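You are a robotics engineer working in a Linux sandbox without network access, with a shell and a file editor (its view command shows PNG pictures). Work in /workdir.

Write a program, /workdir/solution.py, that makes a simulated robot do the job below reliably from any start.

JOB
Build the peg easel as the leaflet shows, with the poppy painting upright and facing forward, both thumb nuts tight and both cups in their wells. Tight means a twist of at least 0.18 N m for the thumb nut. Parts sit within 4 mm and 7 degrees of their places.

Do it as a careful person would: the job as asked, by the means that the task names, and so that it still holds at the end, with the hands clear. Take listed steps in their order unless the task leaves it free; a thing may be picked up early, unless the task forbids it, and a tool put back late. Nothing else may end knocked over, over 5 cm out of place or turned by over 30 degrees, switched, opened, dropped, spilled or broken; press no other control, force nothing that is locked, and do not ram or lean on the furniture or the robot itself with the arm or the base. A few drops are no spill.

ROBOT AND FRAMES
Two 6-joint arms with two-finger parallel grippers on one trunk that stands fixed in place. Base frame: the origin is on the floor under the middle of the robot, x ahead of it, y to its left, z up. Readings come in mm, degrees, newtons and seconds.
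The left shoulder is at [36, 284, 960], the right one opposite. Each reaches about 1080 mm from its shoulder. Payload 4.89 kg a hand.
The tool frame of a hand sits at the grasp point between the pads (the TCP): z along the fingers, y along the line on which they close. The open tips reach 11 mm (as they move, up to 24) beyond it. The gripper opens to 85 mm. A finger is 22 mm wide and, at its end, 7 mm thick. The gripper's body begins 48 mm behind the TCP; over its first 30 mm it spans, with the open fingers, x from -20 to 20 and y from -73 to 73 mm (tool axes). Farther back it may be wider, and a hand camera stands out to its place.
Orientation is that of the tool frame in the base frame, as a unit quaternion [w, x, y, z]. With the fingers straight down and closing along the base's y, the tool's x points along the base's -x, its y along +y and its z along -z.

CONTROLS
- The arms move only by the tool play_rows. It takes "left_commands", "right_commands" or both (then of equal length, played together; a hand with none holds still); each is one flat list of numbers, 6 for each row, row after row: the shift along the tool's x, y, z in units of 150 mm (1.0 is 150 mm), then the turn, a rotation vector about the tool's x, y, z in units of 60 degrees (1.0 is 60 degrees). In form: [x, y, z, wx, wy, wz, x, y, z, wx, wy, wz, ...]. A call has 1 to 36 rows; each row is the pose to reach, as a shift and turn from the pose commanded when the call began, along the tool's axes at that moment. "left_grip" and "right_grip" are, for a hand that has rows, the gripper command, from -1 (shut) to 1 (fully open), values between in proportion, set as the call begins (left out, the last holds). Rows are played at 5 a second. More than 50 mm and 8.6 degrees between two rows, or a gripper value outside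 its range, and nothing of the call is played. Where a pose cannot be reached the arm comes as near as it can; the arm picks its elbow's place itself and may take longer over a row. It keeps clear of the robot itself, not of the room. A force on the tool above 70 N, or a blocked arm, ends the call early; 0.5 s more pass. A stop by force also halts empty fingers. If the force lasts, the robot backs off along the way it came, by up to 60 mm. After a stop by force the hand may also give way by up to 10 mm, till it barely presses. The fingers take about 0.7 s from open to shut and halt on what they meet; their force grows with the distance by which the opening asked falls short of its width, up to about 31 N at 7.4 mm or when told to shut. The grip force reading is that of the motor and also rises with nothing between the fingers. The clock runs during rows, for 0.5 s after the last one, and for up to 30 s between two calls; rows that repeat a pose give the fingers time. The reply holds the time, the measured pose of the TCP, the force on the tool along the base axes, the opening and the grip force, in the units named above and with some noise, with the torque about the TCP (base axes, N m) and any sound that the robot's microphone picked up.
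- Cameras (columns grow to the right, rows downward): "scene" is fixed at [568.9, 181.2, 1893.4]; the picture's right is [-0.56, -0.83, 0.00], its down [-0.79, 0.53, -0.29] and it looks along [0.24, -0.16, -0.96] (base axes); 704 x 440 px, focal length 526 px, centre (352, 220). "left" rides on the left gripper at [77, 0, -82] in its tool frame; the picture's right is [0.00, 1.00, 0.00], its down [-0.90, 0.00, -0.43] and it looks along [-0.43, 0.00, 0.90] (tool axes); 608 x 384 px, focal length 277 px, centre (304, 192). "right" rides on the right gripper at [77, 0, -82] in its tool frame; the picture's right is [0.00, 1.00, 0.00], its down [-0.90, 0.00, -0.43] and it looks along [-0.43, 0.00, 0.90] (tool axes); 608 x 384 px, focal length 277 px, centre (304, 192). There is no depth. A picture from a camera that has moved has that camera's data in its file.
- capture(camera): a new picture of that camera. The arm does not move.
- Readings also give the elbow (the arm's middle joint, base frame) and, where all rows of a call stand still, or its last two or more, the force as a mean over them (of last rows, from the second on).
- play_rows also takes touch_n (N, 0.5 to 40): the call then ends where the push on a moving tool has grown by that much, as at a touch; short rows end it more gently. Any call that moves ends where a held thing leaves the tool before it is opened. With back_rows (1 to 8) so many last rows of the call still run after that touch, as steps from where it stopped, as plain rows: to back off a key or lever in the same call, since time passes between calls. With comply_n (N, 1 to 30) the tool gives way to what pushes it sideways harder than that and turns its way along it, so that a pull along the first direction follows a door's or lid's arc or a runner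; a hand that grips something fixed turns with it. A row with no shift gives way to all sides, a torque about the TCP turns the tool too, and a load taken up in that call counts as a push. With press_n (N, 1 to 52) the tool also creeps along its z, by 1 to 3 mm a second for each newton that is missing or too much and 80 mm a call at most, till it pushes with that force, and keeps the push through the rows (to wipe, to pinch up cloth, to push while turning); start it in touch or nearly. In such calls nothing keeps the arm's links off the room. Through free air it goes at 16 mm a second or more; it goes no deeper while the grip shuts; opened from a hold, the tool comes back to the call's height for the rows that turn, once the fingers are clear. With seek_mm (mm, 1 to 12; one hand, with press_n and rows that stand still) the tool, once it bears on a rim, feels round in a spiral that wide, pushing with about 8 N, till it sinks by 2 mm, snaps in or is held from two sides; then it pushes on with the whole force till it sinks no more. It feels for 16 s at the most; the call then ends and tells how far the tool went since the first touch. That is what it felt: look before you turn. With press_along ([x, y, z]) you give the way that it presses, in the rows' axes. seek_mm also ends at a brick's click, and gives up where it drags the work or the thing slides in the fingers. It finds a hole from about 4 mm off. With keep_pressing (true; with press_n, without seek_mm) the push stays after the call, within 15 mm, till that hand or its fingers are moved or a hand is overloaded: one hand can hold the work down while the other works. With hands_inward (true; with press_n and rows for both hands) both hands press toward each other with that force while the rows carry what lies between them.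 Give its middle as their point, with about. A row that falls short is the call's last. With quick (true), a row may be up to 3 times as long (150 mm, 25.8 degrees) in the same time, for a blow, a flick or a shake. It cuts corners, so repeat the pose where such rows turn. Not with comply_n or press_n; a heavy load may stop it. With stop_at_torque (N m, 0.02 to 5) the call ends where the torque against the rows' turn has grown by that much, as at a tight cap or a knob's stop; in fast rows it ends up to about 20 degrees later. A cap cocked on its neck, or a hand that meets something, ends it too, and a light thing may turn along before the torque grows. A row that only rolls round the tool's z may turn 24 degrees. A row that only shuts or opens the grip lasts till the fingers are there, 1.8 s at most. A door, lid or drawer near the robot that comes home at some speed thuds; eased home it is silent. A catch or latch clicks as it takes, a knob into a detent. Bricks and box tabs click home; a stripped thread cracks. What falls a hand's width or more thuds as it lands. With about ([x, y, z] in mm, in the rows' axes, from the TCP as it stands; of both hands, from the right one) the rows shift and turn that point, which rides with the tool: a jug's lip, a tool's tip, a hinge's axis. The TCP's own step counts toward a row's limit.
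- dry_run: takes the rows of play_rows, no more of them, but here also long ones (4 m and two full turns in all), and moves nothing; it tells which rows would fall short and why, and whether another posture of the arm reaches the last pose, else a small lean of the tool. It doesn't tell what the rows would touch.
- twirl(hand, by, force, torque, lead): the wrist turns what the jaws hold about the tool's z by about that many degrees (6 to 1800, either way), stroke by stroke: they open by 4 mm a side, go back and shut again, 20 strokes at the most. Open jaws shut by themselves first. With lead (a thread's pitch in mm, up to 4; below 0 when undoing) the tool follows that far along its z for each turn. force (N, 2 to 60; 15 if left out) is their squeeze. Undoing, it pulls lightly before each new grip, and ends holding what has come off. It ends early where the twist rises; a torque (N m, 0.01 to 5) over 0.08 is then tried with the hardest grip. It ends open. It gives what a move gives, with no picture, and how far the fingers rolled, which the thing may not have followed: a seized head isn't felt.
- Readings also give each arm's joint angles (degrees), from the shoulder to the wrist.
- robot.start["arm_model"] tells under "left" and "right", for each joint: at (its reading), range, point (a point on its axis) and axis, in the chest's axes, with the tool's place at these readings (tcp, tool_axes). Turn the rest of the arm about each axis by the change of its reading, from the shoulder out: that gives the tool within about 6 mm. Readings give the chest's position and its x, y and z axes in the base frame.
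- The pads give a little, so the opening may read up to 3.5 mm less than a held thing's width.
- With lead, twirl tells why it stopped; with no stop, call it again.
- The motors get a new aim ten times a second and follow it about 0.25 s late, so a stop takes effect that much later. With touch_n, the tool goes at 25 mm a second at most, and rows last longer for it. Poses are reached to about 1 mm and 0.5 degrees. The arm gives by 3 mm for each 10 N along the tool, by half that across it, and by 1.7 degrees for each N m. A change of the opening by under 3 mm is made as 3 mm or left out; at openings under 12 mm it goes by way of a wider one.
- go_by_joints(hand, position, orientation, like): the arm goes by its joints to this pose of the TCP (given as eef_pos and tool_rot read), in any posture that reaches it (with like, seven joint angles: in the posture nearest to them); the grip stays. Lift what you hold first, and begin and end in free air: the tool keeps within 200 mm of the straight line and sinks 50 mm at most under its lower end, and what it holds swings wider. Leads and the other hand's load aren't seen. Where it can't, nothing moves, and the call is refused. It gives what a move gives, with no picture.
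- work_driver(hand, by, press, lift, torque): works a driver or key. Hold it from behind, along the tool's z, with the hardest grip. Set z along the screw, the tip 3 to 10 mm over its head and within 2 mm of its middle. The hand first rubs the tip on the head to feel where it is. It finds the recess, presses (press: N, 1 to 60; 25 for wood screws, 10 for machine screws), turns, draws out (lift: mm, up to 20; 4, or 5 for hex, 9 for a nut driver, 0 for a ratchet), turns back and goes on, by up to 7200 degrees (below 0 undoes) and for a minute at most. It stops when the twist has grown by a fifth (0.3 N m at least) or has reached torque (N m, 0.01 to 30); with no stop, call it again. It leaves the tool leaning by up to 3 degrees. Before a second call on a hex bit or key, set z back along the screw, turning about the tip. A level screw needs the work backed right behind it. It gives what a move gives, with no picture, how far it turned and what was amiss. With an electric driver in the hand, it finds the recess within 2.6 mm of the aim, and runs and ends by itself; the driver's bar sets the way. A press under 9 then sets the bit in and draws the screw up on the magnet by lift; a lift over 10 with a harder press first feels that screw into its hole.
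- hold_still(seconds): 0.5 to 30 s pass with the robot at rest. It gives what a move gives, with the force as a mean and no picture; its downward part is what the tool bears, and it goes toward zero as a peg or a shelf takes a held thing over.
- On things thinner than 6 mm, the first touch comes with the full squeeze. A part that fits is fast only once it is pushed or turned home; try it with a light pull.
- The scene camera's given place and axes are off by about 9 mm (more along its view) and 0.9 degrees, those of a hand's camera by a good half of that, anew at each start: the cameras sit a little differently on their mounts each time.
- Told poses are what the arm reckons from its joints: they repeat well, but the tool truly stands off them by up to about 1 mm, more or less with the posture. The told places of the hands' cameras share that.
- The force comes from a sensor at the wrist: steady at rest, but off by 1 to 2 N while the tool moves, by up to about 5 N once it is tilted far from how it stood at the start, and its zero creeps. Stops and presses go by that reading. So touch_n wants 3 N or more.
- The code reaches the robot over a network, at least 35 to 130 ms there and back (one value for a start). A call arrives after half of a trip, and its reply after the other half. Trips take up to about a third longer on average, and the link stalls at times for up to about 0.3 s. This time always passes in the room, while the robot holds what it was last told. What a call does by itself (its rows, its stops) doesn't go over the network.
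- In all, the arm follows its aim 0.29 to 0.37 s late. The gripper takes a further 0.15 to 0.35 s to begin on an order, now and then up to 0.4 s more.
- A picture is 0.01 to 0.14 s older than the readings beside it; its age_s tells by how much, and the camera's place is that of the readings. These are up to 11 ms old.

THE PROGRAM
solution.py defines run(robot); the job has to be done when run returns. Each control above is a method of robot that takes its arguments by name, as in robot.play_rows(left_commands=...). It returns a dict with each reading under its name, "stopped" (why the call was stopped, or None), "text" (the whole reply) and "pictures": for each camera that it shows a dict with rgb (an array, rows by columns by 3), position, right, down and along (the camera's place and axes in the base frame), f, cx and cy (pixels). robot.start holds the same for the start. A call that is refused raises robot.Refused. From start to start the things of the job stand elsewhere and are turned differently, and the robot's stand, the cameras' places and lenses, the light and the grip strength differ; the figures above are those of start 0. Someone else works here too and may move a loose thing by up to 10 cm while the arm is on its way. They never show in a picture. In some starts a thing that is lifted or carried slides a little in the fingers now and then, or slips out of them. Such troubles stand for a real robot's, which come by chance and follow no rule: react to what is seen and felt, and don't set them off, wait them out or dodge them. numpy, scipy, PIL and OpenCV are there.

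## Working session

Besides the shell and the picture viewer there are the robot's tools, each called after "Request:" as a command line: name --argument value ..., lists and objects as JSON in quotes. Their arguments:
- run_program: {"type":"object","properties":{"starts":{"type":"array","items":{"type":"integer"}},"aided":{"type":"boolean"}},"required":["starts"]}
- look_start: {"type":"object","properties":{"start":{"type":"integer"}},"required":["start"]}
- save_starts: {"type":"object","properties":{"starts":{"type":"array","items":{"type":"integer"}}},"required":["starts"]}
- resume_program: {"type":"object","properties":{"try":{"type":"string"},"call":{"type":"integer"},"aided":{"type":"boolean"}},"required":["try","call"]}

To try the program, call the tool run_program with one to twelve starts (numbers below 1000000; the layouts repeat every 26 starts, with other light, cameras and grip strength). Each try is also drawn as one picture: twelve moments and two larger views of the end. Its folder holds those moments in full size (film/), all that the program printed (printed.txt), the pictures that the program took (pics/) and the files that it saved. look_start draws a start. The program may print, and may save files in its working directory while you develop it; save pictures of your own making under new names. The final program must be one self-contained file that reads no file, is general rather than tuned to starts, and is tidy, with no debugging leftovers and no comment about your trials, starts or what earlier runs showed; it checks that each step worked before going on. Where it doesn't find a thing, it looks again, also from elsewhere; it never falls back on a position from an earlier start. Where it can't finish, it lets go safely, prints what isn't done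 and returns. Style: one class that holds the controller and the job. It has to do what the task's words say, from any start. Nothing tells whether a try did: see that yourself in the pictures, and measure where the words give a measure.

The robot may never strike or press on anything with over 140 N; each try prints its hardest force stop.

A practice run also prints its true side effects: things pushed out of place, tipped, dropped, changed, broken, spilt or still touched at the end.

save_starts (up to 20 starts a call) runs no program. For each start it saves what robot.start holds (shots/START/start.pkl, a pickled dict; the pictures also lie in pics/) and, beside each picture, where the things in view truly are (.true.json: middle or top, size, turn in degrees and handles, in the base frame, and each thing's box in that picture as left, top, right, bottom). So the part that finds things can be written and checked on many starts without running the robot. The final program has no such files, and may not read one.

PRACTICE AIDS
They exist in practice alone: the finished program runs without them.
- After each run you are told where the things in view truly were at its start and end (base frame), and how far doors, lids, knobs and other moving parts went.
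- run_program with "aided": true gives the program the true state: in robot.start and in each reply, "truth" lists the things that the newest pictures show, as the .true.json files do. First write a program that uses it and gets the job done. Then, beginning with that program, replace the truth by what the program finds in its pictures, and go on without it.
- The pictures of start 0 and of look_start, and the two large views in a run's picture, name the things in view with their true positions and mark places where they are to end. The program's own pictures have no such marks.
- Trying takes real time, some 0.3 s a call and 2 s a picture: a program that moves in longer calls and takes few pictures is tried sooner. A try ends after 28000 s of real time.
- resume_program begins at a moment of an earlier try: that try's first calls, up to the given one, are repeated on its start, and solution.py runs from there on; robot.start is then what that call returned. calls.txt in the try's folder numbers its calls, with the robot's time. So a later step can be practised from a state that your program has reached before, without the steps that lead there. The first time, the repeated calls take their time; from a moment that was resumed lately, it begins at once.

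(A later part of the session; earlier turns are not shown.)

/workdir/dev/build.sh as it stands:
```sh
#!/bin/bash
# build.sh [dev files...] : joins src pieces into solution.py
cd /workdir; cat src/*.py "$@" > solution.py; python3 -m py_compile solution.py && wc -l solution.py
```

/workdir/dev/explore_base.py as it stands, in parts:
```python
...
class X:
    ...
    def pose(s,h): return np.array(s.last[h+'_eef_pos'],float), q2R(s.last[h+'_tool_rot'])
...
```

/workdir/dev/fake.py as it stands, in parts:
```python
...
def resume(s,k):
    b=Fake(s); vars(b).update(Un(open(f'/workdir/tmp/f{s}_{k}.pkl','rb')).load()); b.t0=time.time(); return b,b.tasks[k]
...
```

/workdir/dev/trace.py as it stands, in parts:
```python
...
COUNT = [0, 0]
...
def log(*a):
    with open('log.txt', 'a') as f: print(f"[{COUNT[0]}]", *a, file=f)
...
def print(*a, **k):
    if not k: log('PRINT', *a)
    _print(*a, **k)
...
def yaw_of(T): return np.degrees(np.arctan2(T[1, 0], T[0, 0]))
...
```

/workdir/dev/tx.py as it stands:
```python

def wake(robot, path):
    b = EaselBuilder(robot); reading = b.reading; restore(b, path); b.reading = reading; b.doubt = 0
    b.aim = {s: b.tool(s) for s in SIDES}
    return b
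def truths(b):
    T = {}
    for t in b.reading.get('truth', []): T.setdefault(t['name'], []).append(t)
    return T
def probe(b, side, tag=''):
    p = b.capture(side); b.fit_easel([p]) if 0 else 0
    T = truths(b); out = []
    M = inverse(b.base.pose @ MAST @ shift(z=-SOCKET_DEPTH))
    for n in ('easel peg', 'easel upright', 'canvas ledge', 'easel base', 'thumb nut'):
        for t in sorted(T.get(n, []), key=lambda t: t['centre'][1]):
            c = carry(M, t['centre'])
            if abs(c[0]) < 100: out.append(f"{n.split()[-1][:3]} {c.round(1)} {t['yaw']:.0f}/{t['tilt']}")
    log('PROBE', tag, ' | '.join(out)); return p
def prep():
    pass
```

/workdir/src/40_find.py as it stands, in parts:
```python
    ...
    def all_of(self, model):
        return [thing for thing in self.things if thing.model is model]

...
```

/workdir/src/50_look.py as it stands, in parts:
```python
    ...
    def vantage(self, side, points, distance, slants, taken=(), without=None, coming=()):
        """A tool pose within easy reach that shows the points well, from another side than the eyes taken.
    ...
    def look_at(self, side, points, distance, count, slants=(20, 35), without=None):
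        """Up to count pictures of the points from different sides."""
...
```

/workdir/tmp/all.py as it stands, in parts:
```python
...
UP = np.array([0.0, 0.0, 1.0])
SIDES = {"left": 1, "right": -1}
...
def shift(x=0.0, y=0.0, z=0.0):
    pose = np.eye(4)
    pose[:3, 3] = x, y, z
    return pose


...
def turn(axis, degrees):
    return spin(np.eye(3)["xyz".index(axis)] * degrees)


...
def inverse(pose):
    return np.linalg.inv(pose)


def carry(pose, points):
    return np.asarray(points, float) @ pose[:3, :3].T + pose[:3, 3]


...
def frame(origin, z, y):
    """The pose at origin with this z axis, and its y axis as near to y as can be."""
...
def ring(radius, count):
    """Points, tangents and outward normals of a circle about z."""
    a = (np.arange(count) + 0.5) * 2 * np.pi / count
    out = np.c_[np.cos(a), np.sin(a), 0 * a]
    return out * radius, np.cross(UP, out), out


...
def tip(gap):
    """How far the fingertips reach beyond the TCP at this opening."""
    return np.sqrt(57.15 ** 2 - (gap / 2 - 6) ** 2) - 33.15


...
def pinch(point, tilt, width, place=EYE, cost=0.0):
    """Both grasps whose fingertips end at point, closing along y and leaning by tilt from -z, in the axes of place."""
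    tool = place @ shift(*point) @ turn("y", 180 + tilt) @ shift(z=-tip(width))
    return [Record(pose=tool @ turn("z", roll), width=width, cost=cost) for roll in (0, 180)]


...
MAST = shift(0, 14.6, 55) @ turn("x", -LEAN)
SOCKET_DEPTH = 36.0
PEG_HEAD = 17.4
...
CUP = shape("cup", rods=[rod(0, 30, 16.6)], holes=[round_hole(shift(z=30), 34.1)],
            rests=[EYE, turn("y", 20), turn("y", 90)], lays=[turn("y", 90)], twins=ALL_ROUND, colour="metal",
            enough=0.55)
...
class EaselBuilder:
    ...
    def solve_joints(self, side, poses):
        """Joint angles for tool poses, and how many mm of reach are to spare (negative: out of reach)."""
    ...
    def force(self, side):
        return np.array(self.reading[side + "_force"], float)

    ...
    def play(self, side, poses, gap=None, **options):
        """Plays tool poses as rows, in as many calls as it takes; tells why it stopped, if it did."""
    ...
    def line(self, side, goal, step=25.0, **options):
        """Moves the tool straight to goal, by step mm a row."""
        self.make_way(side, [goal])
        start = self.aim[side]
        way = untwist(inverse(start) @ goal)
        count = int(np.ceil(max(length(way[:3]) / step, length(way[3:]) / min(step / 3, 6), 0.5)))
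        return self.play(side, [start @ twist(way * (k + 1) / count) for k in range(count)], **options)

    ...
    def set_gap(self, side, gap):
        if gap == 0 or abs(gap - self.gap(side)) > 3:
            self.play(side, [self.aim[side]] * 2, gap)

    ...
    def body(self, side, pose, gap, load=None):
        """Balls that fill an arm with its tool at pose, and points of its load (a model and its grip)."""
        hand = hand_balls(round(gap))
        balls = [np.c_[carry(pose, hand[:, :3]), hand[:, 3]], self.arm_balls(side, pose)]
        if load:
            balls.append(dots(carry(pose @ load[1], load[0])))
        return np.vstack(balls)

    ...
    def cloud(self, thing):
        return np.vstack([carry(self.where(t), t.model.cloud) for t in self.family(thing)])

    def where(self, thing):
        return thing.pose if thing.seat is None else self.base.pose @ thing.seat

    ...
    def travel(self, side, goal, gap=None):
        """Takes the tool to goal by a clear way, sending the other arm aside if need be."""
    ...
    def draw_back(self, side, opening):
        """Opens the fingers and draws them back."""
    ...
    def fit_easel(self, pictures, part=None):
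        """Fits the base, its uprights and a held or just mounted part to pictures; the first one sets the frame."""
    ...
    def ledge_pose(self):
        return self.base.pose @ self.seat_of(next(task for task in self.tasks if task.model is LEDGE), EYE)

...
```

View /workdir/runs/025_start0/film.png

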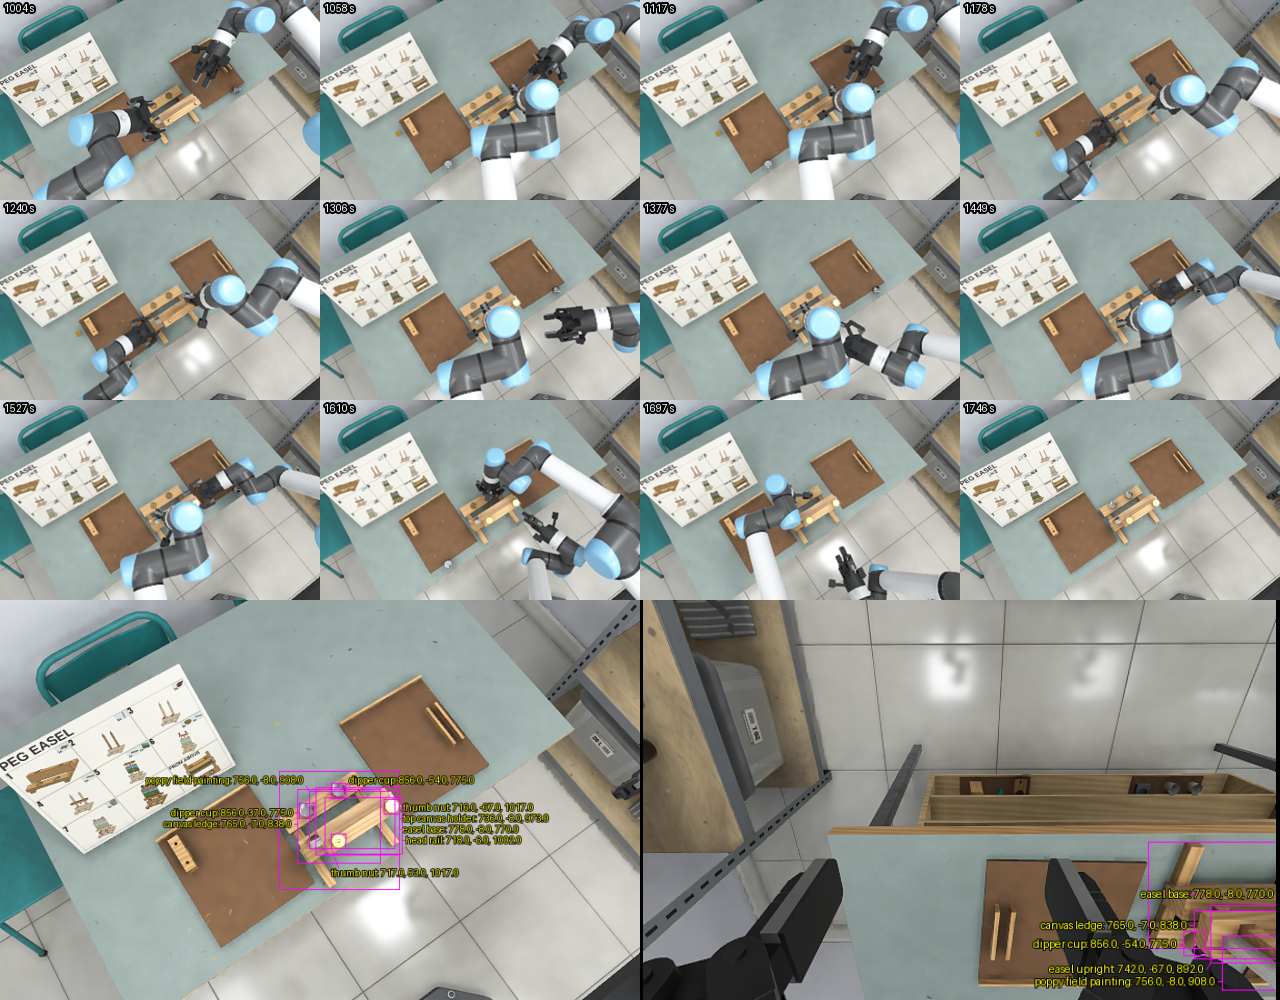

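```bash
cd /workdir; awk -F'[][]' '($2>=575 && $2<=637)||($2>=707 && $2<=790)' runs/025_start0/log.txt | grep -v pegs | cut -c1-200; echo; awk -F'[][]' '($2>=572 && $2<=603)||($2>=630 && $2<=655)' runs/017_start0/log.txt | cut -c1-200
```

```text
[575]   grip like 0.82 change [ 0.21 -0.04  0.17 -0.18  0.77  0.02]
[578]   grip2 like 0.73 change [ 0.62  0.02 -0.77 -0.67  0.64  0.08]
[578]   fit base [-0.04 -0.16 -0.27  0.04  0.09 -0.04] part [-0.46 -0.05  0.57 -0.01 -0.53 -0.  ] like [0.95 0.79 0.81 0.6 ] tops [-0.3  0.3  0. ] [ 0.3 -0.2 -0.1]
[585]   grip2 like 0.69 change [-0.43  0.1  -0.06  0.16  1.52 -0.01]
[585]   fit base [-0.06 -0.13 -0.3  -0.04  0.03 -0.01] part [-0.07 -0.08  0.64 -0.24 -2.86  0.02] like [0.95 0.9  0.83 0.82 0.58 0.56] tops [-0.3  0.1 -0.1] [ 0.3 -0.2 -0.2]
[589]   fit base [-0.32 -0.06  0.01  0.02 -0.02 -0.04] part [-0.1  -0.01  0.07 -0.17 -0.71  0.01] like [0.95 0.9  0.83 0.83 0.57 0.56] tops [-0.3 -0.  -0.2] [-0.1 -0.5 -0.2]
[593]   fit base [ 0.05 -0.35 -0.22 -0.01 -0.01  0.03] part [-0.05 -0.01  0.08 -0.02  0.48  0.  ] like [0.95 0.9  0.78 0.84 0.57 0.57] tops [-0.   0.3 -0.1] [-0.4 -0.8 -0.2]
[593]   aligned [-0.04 -0.36 -0.35  0.06  0.93  0.08]
[594]     l  {'touch_n': 5} pos [ 707.5  -68.5 1053.5] F [ 0.4 -0.8  0.9] T [0.18 0.07 0.03] gap 25.1 stopped in row 4 (left hand): TOUCH 
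[594]   left 17.1
[596]   grip2 like 0.74 change [-0.57 -0.03  0.69 -0.11 -0.25  0.  ]
[596]   fit base [-0.06 -0.08 -0.2  -0.03  0.01 -0.  ] part [-0.25 -0.04  0.31  0.04 -0.74  0.  ] like [0.96 0.9  0.85 0.54] tops [0.1 0.5 0.1] [-0.2 -1.4 -0. ]
[597]     l  {'press_n': 8, 'press_along': [0.06, 0.02, 1.0]} pos [ 707.8  -68.6 1053.3] F [-1.  -0.9  7.3] T [0.21 0.08 0.05] gap 25.1  
[600]   grip2 like 0.74 change [ 0.09  0.12 -0.35 -0.12  0.65  0.02]
[600]   fit base [ 0.02 -0.01  0.03  0.02  0.01  0.01] part [-0.04  0.02  0.1  -0.11  0.21  0.01] like [0.95 0.9  0.84 0.55] tops [-0.1  0.5  0.1] [-0.1 -1.2 -0. ]
[600]   entered False 15.0
[604]   grip2 like 0.74 change [-0.27  0.06 -0.53  0.02  3.5  -0.01]
[604]   fit base [-0.03 -0.03 -0.1  -0.02  0.01  0.01] part [ 0.4  -0.01 -0.51 -0.06  0.35  0.01] like [0.96 0.91 0.82 0.58] tops [-1.   0.9 -0. ] [-0.3 -3.7 -0.1]
[611]   grip2 like 0.65 change [-1.8  -0.02  2.55  0.23 -2.2  -0.02]
[611]   fit base [-0.19 -0.42 -0.77  0.1   0.17 -0.1 ] part [ 0.99 -0.03 -1.25  0.51  0.05 -0.06] like [0.94 0.78 0.91 0.85 0.56 0.57] tops [0.7 0.7 0.1] [-2.3 -2.6 -0.3]
[615]   fit base [ 0.27 -0.31  0.04 -0.01 -0.    0.03] part [ 0.72  0.   -0.47 -0.12 -1.01  0.01] like [0.94 0.79 0.91 0.86 0.58 0.54] tops [0.8 0.8 0.1] [-2.4 -3.1 -0.2]
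[619]   fit base [-0.08  0.1  -0.2   0.01  0.01  0.03] part [-0.49  0.02 -0.1  -0.11  2.2   0.01] like [0.94 0.79 0.91 0.82 0.55 0.57] tops [0.8 0.8 0.1] [-2.3 -2.8 -0.2]
[623]   fit base [ 0.02  0.26  0.09 -0.12  0.02 -0.02] part [-0.15  0.04  0.38  0.15 -0.42 -0.02] like [0.95 0.78 0.91 0.85 0.56 0.56] tops [ 1.8  1.2 -0. ] [-2.3 -3.  -0.2]
[627]   fit base [ 0.05 -0.27  0.26  0.09 -0.01 -0.06] part [ 0.77 -0.05 -0.34  0.2  -1.24 -0.01] like [0.95 0.79 0.91 0.84 0.59 0.58] tops [1.1 0.6 0. ] [-2.4 -2.7 -0.2]
[627]   aligned [-1.19 -0.8   0.4  -0.22 -1.13 -0.08]
[628]     l  {'touch_n': 5} pos [ 706.7  -63.9 1052.1] F [ 0.6 -1.4  0.2] T [0.24 0.09 0.05] gap 25.1 stopped in row 6 (left hand): TOUCH 
[628]   left 15.4
[630]   grip2 like 0.77 change [ 0.06  0.06 -0.15  0.31 -1.37 -0.01]
[630]   fit base [-0.03 -0.23 -0.39  0.06  0.04 -0.02] part [-0.4  -0.08  0.48  0.17  0.67 -0.01] like [0.93 0.8  0.87 0.57] tops [-0.1  0.3 -0.1] [ 0.3 -0.1 -0. ]
[631]     l  {'press_n': 8, 'press_along': [0.11, 0.0, 0.99], 'seek_mm': 3} pos [ 708.9  -65.8 1043.7] F [0.1 0.  9.2] T [ 0.21 -0.01  0.07] gap 25.1  {'the left tool went since the first touch': [0.7
[634]   grip2 like 0.8 change [-0.08  0.26 -1.92  0.08  2.34  0.04]
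[634]   fit base [-0.11 -0.23 -0.43  0.02  0.04 -0.02] part [-0.65 -0.    0.83  0.06 -0.18 -0.01] like [0.91 0.77 0.89 0.54] tops [-0.6  0.5 -0. ] [ 0.2 -0.  -0. ]
[634]   entered True 7.3
[635]     l  {'touch_n': 6} pos [ 708.9  -65.9 1043.7] F [-0.2 -0.5  8.9] T [0.2  0.17 0.03] gap 25.1  
[636]   left 7.4
[707]   grip like 0.86 change [-0.07 -0.04 -0.05  0.08 -0.01  0.  ]
[710]   grip2 like 0.74 change [ 1.47  0.   -1.71  0.1   1.18 -0.01]
[710]   fit base [ 0.02 -0.03 -0.15 -0.04 -0.04 -0.02] part [ 0.13 -0.05 -0.09  0.14  1.33 -0.01] like [0.93 0.   0.8  0.6 ] tops [ 0.1 -0.   0. ] [-0.  -0.5  0.1]
[717]   grip2 like 0.67 change [-1.92 -0.12  1.7  -0.1   1.72  0.01]
[717]   fit base [ 0.01 -0.02 -0.03 -0.01 -0.12  0.06] part [-0.08 -0.08  0.52  0.27 -3.11 -0.01] like [0.94 0.43 0.   0.88 0.42 0.51] tops [-0.1 -2.   0.5] [-0.2  0.1  0. ]
[721]   fit base [ 0.19  0.    0.21  0.12 -0.04  0.04] part [ 1.36  0.19 -1.47 -0.09  0.44 -0.  ] like [0.93 0.43 0.   0.83 0.44 0.59] tops [-0.1 -1.  -0.1] [ 0.2 -0.1  0. ]
[725]   fit base [-0.08  0.44  0.42  0.    0.09 -0.06] part [-0.7  -0.15  0.65 -0.01  0.28 -0.  ] like [0.93 0.43 0.   0.85 0.4  0.52] tops [-0.2 -0.3  0.5] [-0.7  0.1  0.1]
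[725]   aligned [ 0.05 -0.07 -1.1  -0.08 -0.47  0.  ]
[726]     l  {'touch_n': 5} pos [ 708.4   51.7 1050.2] F [ 0.7 -1.2  1.3] T [0.18 0.11 0.03] gap 26.1 stopped in row 5 (left hand): TOUCH 
[726]   left 15.1
[728]   grip2 like 0.77 change [-0.44 -0.02  0.51  0.11  0.05 -0.01]
[728]   fit base [-0.05  0.06  0.21  0.13 -0.04  0.03] part [-0.5  -0.1   0.75  0.14 -1.4  -0.  ] like [0.93 0.43 0.89 0.33] tops [-0.5 -0.9  0.5] [-0.2 -1.1 -0. ]
[729]     l  {'press_n': 8, 'press_along': [0.05, -0.01, 1.0]} pos [ 708.6   51.2 1050.1] F [-0.7 -1.   7.8] T [0.27 0.12 0.06] gap 26.1  
[732]   grip2 like 0.77 change [ 0.32  0.07 -0.53  0.14  0.91 -0.  ]
[732]   fit base [-0.06  0.    0.11  0.06 -0.02  0.03] part [-0.31 -0.09  0.5   0.29 -0.54 -0.01] like [0.93 0.43 0.89 0.37] tops [ 0.5 -1.3  0.6] [-1.7  0.3 -0. ]
[732]   entered False 14.0
[738]   grip2 like 0.75 change [ 1.78  0.27 -2.48 -0.08  2.45  0.02]
[738]   fit base [-0.02 -0.01 -0.06 -0.01  0.01 -0.01] part [-0.11  0.03  0.12 -0.1   0.03  0.01] like [0.94 0.77 0.84 0.59] tops [-0.5  0.   0.2] [-1.   0.2 -0.1]
[744]   grip2 like 0.73 change [ 0.34 -0.07 -0.4  -0.02 -0.12 -0.01]
[744]   fit base [-0.01 -0.04 -0.09 -0.   -0.01  0.01] part [ 0.29  0.   -0.38 -0.05 -0.06  0.  ] like [0.94 0.27 0.77 0.82 0.13 0.6 ] tops [-0.2 -0.4  0.1] [-0.7  0.1 -0.1]
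[748]   fit base [ 0.11 -0.46  0.09 -0.04  0.01  0.05] part [-0.46  0.02  0.58 -0.09  0.02  0.01] like [0.94 0.27 0.77 0.83 0.1  0.59] tops [-0.4 -0.2  0.4] [-0.9  0.1 -0.1]
[748]   aligned [-0.02 -0.57 -0.34 -0.3   0.01  0.3 ]
[749]     l  {'touch_n': 5} pos [ 708.5   51.2 1050.2] F [ 0.7 -1.1  0.9] T [0.2  0.16 0.05] gap 26.1 stopped in row 4 (left hand): TOUCH 
[749]   left 17.2
[751]   grip2 like 0.81 change [-1.41 -0.09  1.69  0.01 -1.53 -0.02]
[751]   fit base [ 0.03  0.08  0.22  0.04 -0.05  0.  ] part [-0.99 -0.19  1.3   0.2  -0.53 -0.  ] like [0.94 0.28 0.89 0.22] tops [-0.8 -0.6  0.4] [-1.4  0.  -0. ]
[752]     l  {'press_n': 8, 'press_along': [0.07, -0.02, 1.0], 'seek_mm': 3} pos [ 710.8   52.  1048.8] F [-1.4 -0.9  7.9] T [0.19 0.09 0.04] gap 26.1  {'the left tool went since the first touch': [2.
[755]   grip2 like 0.84 change [-0.46  0.14 -2.38 -0.11  8.26  0.04]
[755]   fit base [-0.01 -0.03 -0.07 -0.02 -0.   -0.  ] part [-0.08 -0.01  0.1  -0.02  0.01  0.  ] like [0.94 0.26 0.9  0.19] tops [ 0.3 -0.8  0.3] [ 0.  -1.8 -0. ]
[755]   entered False 14.3
[761]   grip2 like 0.78 change [ 1.43  0.08 -1.79  0.04  0.86 -0.02]
[761]   fit base [-0.03 -0.04 -0.08 -0.01  0.    0.01] part [-0.24  0.03  0.3  -0.07 -0.19  0.01] like [0.92 0.   0.88 0.48] tops [ 0.  -1.1 -0. ] [-0.2 -0.4  0.1]
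[767]   grip2 like 0.71 change [ 0.06 -0.05 -0.03 -0.11 -2.06  0.02]
[767]   fit base [-0.04 -0.03 -0.1   0.    0.03 -0.  ] part [-0.17  0.02  0.19 -0.11 -0.79  0.02] like [0.9  0.   0.   0.85 0.58 0.51] tops [-0.  -1.   0.1] [ 0.8 -1.  -0.2]
[771]   fit base [ 0.03 -0.02  0.09 -0.06 -0.02 -0.07] part [-0.35 -0.04  0.23 -0.07 -2.65  0.01] like [0.93 0.   0.   0.83 0.6  0.52] tops [-0.8 -0.7  0.2] [ 0.4 -1.  -0.3]
[775]   fit base [ 0.13 -0.33 -0.14  0.04 -0.09  0.06] part [-0.21  0.04  0.32 -0.31  4.49  0.06] like [0.92 0.   0.   0.88 0.47 0.48] tops [ 0.2  0.1 -0.1] [ 0.7 -0.9 -0.1]
[779]   fit base [ 0.07  0.4   0.33  0.08  0.1  -0.06] part [ 0.57  0.03 -0.57  0.07 -2.84 -0.01] like [0.89 0.   0.   0.83 0.6  0.53] tops [-0.6 -1.1  0.1] [ 0.6 -0.9 -0.3]
[783]   fit base [ 0.08 -0.16 -0.33 -0.08 -0.09  0.08] part [-0.53 -0.08  0.47  0.01 -2.24  0.  ] like [0.92 0.   0.   0.82 0.62 0.51] tops [-0.7 -0.4  0.2] [ 0.5 -0.9 -0.3]
[783]   aligned [-0.13 -0.08  0.06 -0.06  2.46 -0.09]
[784]     l  {'touch_n': 5} pos [ 711.    54.5 1040.9] F [ 0.9 -1.4 -0.2] T [0.18 0.15 0.06] gap 25.7  
[784]   left 7.7
[786]   grip2 like 0.71 change [-0.01 -0.14  0.69  0.22  0.84 -0.  ]
[786]   fit base [-0.01 -0.04 -0.06  0.06 -0.04  0.03] part [ 0.27  0.03 -0.47 -0.34  1.58  0.05] like [0.93 0.   0.89 0.46] tops [ 0.1 -1.3 -0. ] [ 0.8 -1.1 -0. ]
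[786]   entered True 6.4
[787]     l  {'touch_n': 6} pos [ 711.8   55.6 1040.9] F [-0.4 -1.3  4.7] T [0.25 0.12 0.03] gap 25.7  
[788]   left 6.8

[572]   grip like 0.82 change [ 0.96  0.23  0.79  0.02 -0.35 -0.  ]
[575]   grip like 0.83 change [-0.23  0.06 -0.13  0.06  5.06  0.  ]
[578]   grip2 like 0.72 change [ 0.09  0.02 -0.18  0.23  1.14 -0.02]
[578]   fit base [-0.09 -0.16 -0.34 -0.01 -0.01 -0.  ] part [-1.08  0.04  1.4  -0.12 -1.05  0.01] like [0.95 0.82 0.84 0.52] tops [-0.9  0.3  0. ] [ 0.   0.1 -0.1]
[585]   grip2 like 0.7 change [ 1.21  0.   -1.59  0.09  0.69 -0.01]
[585]   fit base [-0.01 -0.11 -0.13  0.05  0.06 -0.04] part [ 0.37 -0.06  0.27 -0.17 -2.95  0.01] like [0.95 0.9  0.83 0.84 0.54 0.54] tops [-0.5  0.2  0.1] [ 0.5  0.1 -0.1]
[589]   fit base [ 0.04 -0.12 -0.2  -0.06 -0.03  0.04] part [-1.02 -0.1   0.53  0.25  2.5  -0.02] like [0.96 0.91 0.78 0.83 0.5  0.51] tops [-0.8  0.2 -0. ] [ 0.2 -0.  -0.1]
[593]   fit base [-0.35  0.04  0.16  0.   -0.    0.  ] part [-0.17  0.09  0.22  0.01 -0.11  0.  ] like [0.94 0.91 0.83 0.84 0.58 0.52] tops [-0.2  0.3 -0. ] [-0.5 -0.7 -0. ]
[597]   fit base [ 0.17  0.2  -0.3   0.04  0.06 -0.01] part [ 0.07  0.06 -0.11  0.12 -0.22 -0.01] like [0.95 0.91 0.83 0.85 0.6  0.52] tops [-0.7  0.2  0. ] [ 0.6  0.2 -0.1]
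[597]   aligned [-0.2   0.29 -0.28 -0.43 -0.23 -0.28]
[598]     l  {'touch_n': 5} pos [ 708.7  -67.9 1044.1] F [ 0.3 -1.1 -0.2] T [0.27 0.15 0.05] gap 25.1  
[598]   left 7.9
[600]   grip2 like 0.77 change [-0.    0.06  0.35  0.15  0.12 -0.02]
[600]   fit base [-0.05 -0.12 -0.09  0.08  0.   -0.04] part [-0.03 -0.01  0.03  0.28 -0.24 -0.02] like [0.92 0.9  0.89 0.53] tops [-0.3  0.3 -0. ] [-0.  -0.3 -0. ]
[600]   entered True 7.0
[601]     l  {'touch_n': 6} pos [ 708.8  -67.6 1044. ] F [-0.6 -0.7  3.8] T [0.19 0.26 0.02] gap 25.1  
[602]   left 7.3
[603]     l twirl {'hand': 'left', 'by': 1080, 'force': 15, 'torque': 0.27, 'lead': 1.0} pos [ 710.7  -65.  1041.3] F [ 0.7 -0.8  0.5] T [0.16 0.1  0.03] gap 38.3  {'fingers rolled': 990.0, 'strokes':
[631]     l  {'touch_n': 6} pos [948.1 404.4 767.4] F [ 0.6 -0.8  0.9] T [0.13 0.07 0.03] gap 39.9  
[632]     l  {'left_grip': -1.0} pos [948.1 404.4 767.4] F [ 0.7 -1.2  1.1] T [0.17 0.09 0.02] gap 25.7  
[634]   grip like 0.81 change [ 0.33  0.31  0.32 -0.06  2.62  0.  ]
[637]   grip like 0.69 change [ 0.11  0.09  0.13  0.01 -0.78  0.  ]
[642]   grip2 like 0.65 change [-0.08 -0.01  0.11  0.02 -1.11 -0.  ]
[642]   fit base [-0.   -0.04 -0.14 -0.01  0.02 -0.02] part [-0.32 -0.01  0.52  0.23  0.25 -0.  ] like [0.95 0.43 0.75 0.49] tops [-0.6  0.4 -0. ] [-0.3  0.7 -0.1]
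[649]   grip2 like 0.58 change [ 0.77  0.05 -0.95  0.17 -1.42  0.01]
[649]   fit base [-0.   -0.06 -0.18 -0.04  0.04 -0.03] part [-0.56  0.01  0.62  0.08  1.36 -0.  ] like [0.9  0.51 0.43 0.63 0.47 0.51] tops [-0.6 -0.2 -0. ] [-0.5  0.7 -0.3]
[649]   aligned [-0.04 -0.04  0.82 -0.59  0.05 -0.06]
[650]     l  {'touch_n': 5} pos [ 721.5   56.7 1043.1] F [ 0.8 -1.6 -0.5] T [0.22 0.17 0.06] gap 25.7  
[650]   left 7.4
[652]   grip2 like 0.79 change [ 0.62 -0.05 -0.87  0.08  2.71 -0.01]
[652]   fit base [ 0.2  -0.31 -0.14 -0.01  0.02  0.12] part [-0.21 -0.01  0.3   0.03 -0.18 -0.  ] like [0.88 0.44 0.89 0.41] tops [ 0.  -0.5  0.1] [ 0.1 -0.4  0. ]
[652]   entered True 6.9
[653]     l  {'touch_n': 6} pos [ 722.7   55.6 1043.4] F [-0.3 -0.9  4.8] T [0.14 0.05 0.06] gap 25.7  
[654]   left 7.3
[655]     l twirl {'hand': 'left', 'by': 1080, 'force': 15, 'torque': 0.27, 'lead': 1.0} pos [ 723.7   54.9 1038. ] F [ 1.3 -1.   1.3] T [0.13 0.19 0.06] gap 39.3  {'fingers rolled': 1080.0, 'strokes'
```

```bash
cd /workdir; python3 - <<'EOF'
import cv2,numpy as np,glob
F=[f'runs/025_start0/o{n:04d}_fit.jpg' for n in (593,596,725,728)]
ims=[cv2.imread(f)[:,:2432] for f in F]
cv2.imwrite('tmp/v.png',cv2.resize(np.vstack(ims),None,fx=.62,fy=.62,interpolation=cv2.INTER_AREA))
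EOF
```

```text
(no output)
```

View /workdir/tmp/v.png

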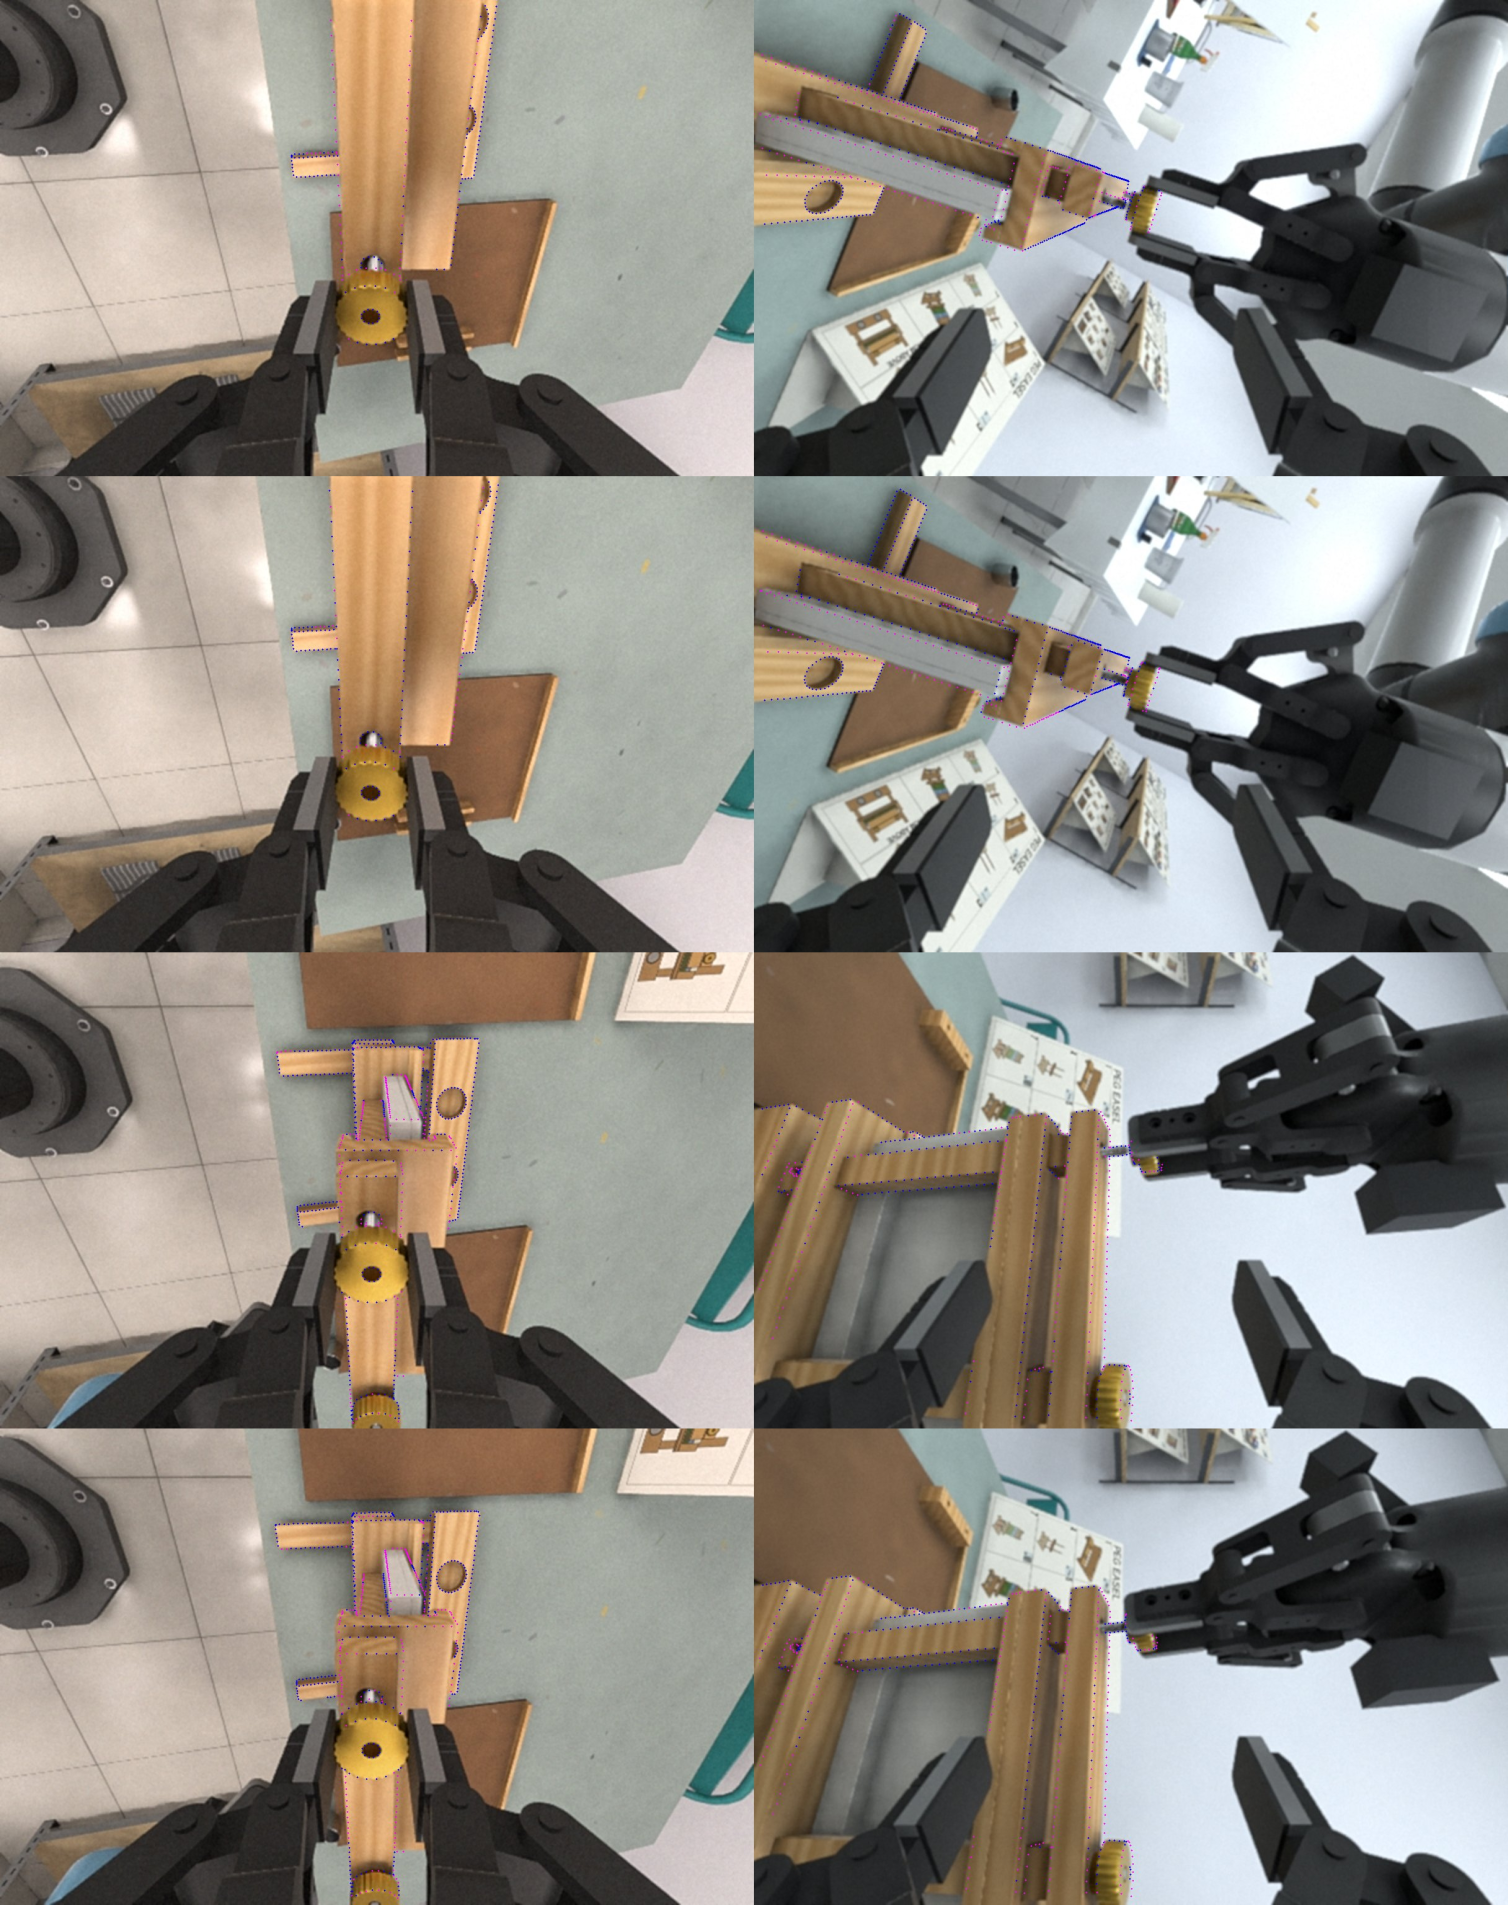

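```bash
cd /workdir; export OMP_NUM_THREADS=1 OPENBLAS_NUM_THREADS=1; cat > tmp/p1.py <<'EOF'
import sys; S=[int(a) for a in sys.argv[1:]]; sys.argv=['x']; __name__='x'; exec(open('/workdir/dev/fake.py').read())
for s in S:
    b,task=resume(s,11); print('layout',s,'base',b.base.pose[:2,3],round(yaw_of(b.base.pose)),b.table.near)
    for t in b.tasks[2:4]:
        F=b.base.pose@MAST@shift(t.seat[0,3],-8-PEG_HEAD,-SOCKET_DEPTH+51.5)   # contact point, mast axes
        res=[]
        for side in SIDES:
            for lean,skew,roll in product((48,52,58,66),range(-60,61,15),(0,)):
                # tool z: down the mast, leaning to the back by lean, then skewed sideways about the finger's flat side normal
                z=np.array([np.tan(np.radians(skew))/1,np.sin(np.radians(lean)),-np.cos(np.radians(lean))]); n=np.array([0,np.cos(np.radians(lean)),np.sin(np.radians(lean))])
                R=frame([0,0,0],z,np.cross(z,-n))   # tool x = -n: camera in front
                corner=np.array([-11,0,tip(0)])
                T=F@R@shift(*-corner)
                j,sp=b.solve_joints(side,[T,shift(*-F[:3,1]*12)@T,shift(*-F[:3,1]*12)@T@shift(z=-30)])
                if sp.min()>0:
                    room=b.room(b.body(side,T,0),[t.part]); res.append((side[0],lean,skew,int(sp.min()),round(float(room),1)))
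        print('  peg y',round(F[1,3]),[r for r in res if r[4]>-1][:14], len(res))
EOF
python3 tmp/p1.py 0 1 3 12 16
```

```text
layout 0 base [778.    -7.51] 90 660
  peg y 52 [] 4
  peg y -68 [] 3
layout 1 base [ 728.   -119.62] 76 610
  peg y -63 [('r', 48, 15, 15, 0.5), ('r', 48, 30, 71, 0.6), ('r', 52, 30, 56, 1.8), ('r', 58, 30, 33, 3.5), ('r', 58, 45, 95, 0.2), ('r', 66, 30, 4, 5.8), ('r', 66, 45, 69, 2.1)] 11
  peg y -179 [('r', 48, 0, 23, 0.8), ('r', 48, 15, 65, 0.5), ('r', 48, 30, 111, 0.6), ('r', 52, 0, 6, 2.0), ('r', 52, 15, 48, 1.7), ('r', 52, 30, 95, 1.8), ('r', 58, 15, 23, 3.5)] 7
layout 3 base [728.  -7.] 90 610
  peg y 53 [('r', 58, 45, 14, 0.2)] 7
  peg y -67 [('l', 58, -45, 11, 0.2)] 6
layout 12 base [ 828.   -122.11] 77 710
  peg y -65 [] 4
  peg y -182 [('r', 48, 30, 6, 0.6)] 1
layout 16 base [ 828.   -115.57] 77 710
  peg y -59 [] 4
  peg y -176 [('r', 48, 30, 3, 0.6)] 1
```

```bash
cd /workdir; ls runs/025_start0/*.pkl; tail -12 runs/025_start0/calls.txt; cat > dev/t1.py <<'EOF'

def run(robot):
    b = wake(robot, '/workdir/runs/025_start0/c0884_install.pkl'); COUNT[0] = 947
    t = b.tasks[11]; cup = [c for c in b.all_of(CUP) if c.seat is None][0]; cup.seat = cup.meant = t.seat; t.part = cup; t.done = True
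    b.tasks[7].done = False
    pts = np.vstack([carry(b.where(t.part), ring(3, 6)[0] - 23 * UP) for t in b.tasks[2:4]])
    P = b.look_at('left', b.cloud(b.base)[::6], 340, 1, (35, 50)); b.fit_easel(P)
    L = b.ledge_pose(); end = -1
    T = L @ pinch([end * 87, 0, 5], end * 61, 54)[0].pose
    view = b.vantage('left', pts, 170, (70, 85), coming=[T, T @ shift(z=-60)])
    b.travel('left', view, gap=85); probe(b, 'left', 'start')
    b.travel('right', T @ shift(z=-60), gap=68)
    b.line('right', T, step=8, touch_n=5)
    b.set_gap('right', 0)
    V = L @ shift(end * 95, 0, 10)
    def at(y, up): return V @ shift(0, y, 2 * up) @ turn('y', end * 1.2 * up) @ inverse(V) @ T
    for a, low, n in ((1.2, 0, 3), (1.2, 0, 3), (2.0, -0.25, 3), (2.0, -0.25, 3)):
        for k in range(2):
            b.play('right', [p for p in (at(-a, 1), at(-a, low), at(a, low), at(a, 1)) for _ in range(n)] * (9 // n))
        log('F', b.force('right')); probe(b, 'left', f'ratchet {a} {low} {n} t={b.reading["t"]}')
    b.play('right', [T] * 2); b.draw_back('right', 68)
    probe(b, 'left', 'end')
EOF
dev/build.sh dev/trace.py dev/tx.py dev/t1.py
```

```text
runs/025_start0/c0555_install.pkl
runs/025_start0/c0686_install.pkl
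runs/025_start0/c0837_install.pkl
runs/025_start0/c0884_install.pkl
936 1721.7 s play_rows
937 1723.8 s play_rows
938 1723.8 s capture
939 1727.0 s play_rows
940 1727.0 s capture
941 1729.8 s play_rows
942 1731.7 s play_rows
943 1731.7 s capture
944 1736.0 s play_rows
945 1739.4 s play_rows
946 1743.9 s play_rows
947 1746.4 s play_rows
2281 solution.py
```

Request:
resume_program --try "025_start0" --call 947 --aided true

```text
start 0: the program ran to its end; ended at 1837 s after 26 calls; force stops 0; side effects: none; picture: runs/026_start0/film.png
truly, at the start (base frame, mm): easel base middle [813.0, -14.0, 770.0], turned 0.0 degrees; easel upright middle [863.0, 205.0, 754.0], turned -90.0 degrees; easel peg middle [776.0, 379.0, 762.0], turned 1.0 degrees; dipper cup middle [703.0, 284.0, 759.0], turned 102.0 degrees; easel upright middle [863.0, 149.0, 754.0], turned -90.0 degrees; easel peg middle [819.0, 416.0, 748.0], turned 96.0 degrees; dipper cup middle [699.0, -348.0, 759.0], turned 149.0 degrees; canvas ledge middle [861.0, -203.0, 760.0], turned -1.0 degrees; poppy field painting middle [857.0, -387.0, 811.0], turned 179.0 degrees; top canvas holder middle [904.0, -294.0, 757.0], turned -1.0 degrees; head rail middle [900.0, 265.0, 754.0], turned 0.0 degrees; thumb nut middle [947.0, 404.0, 747.0], turned 102.0 degrees; thumb nut middle [882.0, 384.0, 747.0], turned 45.0 degrees; upright parts board middle [860.0, 245.0, 758.0], turned -90.0 degrees; ledge parts board middle [859.0, -292.0, 753.0], turned -91.0 degrees
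truly, at the end (base frame, mm): easel base middle [776.0, -8.0, 770.0], turned 89.0 degrees; easel upright middle [741.0, 53.0, 892.0], turned 89.0 degrees; easel peg middle [765.0, 52.0, 816.0], turned 119.0 degrees; dipper cup middle [855.0, 37.0, 775.0], turned 159.0 degrees; easel upright middle [740.0, -67.0, 892.0], turned 89.0 degrees; easel peg middle [760.0, -67.0, 815.0], turned -130.0 degrees; dipper cup middle [854.0, -54.0, 775.0], turned 104.0 degrees; canvas ledge middle [763.0, -7.0, 838.0], turned 89.0 degrees; poppy field painting middle [754.0, -7.0, 908.0], turned 89.0 degrees; top canvas holder middle [734.0, -7.0, 973.0], turned 89.0 degrees; head rail middle [715.0, -6.0, 1002.0], turned -91.0 degrees; thumb nut middle [715.0, 53.0, 1017.0], turned -40.0 degrees; thumb nut middle [713.0, -67.0, 1017.0], turned 33.0 degrees; ledge parts board middle [859.0, -292.0, 753.0], turned -91.0 degrees; upright parts board middle [856.0, 245.0, 758.0], turned -89.0 degrees
```

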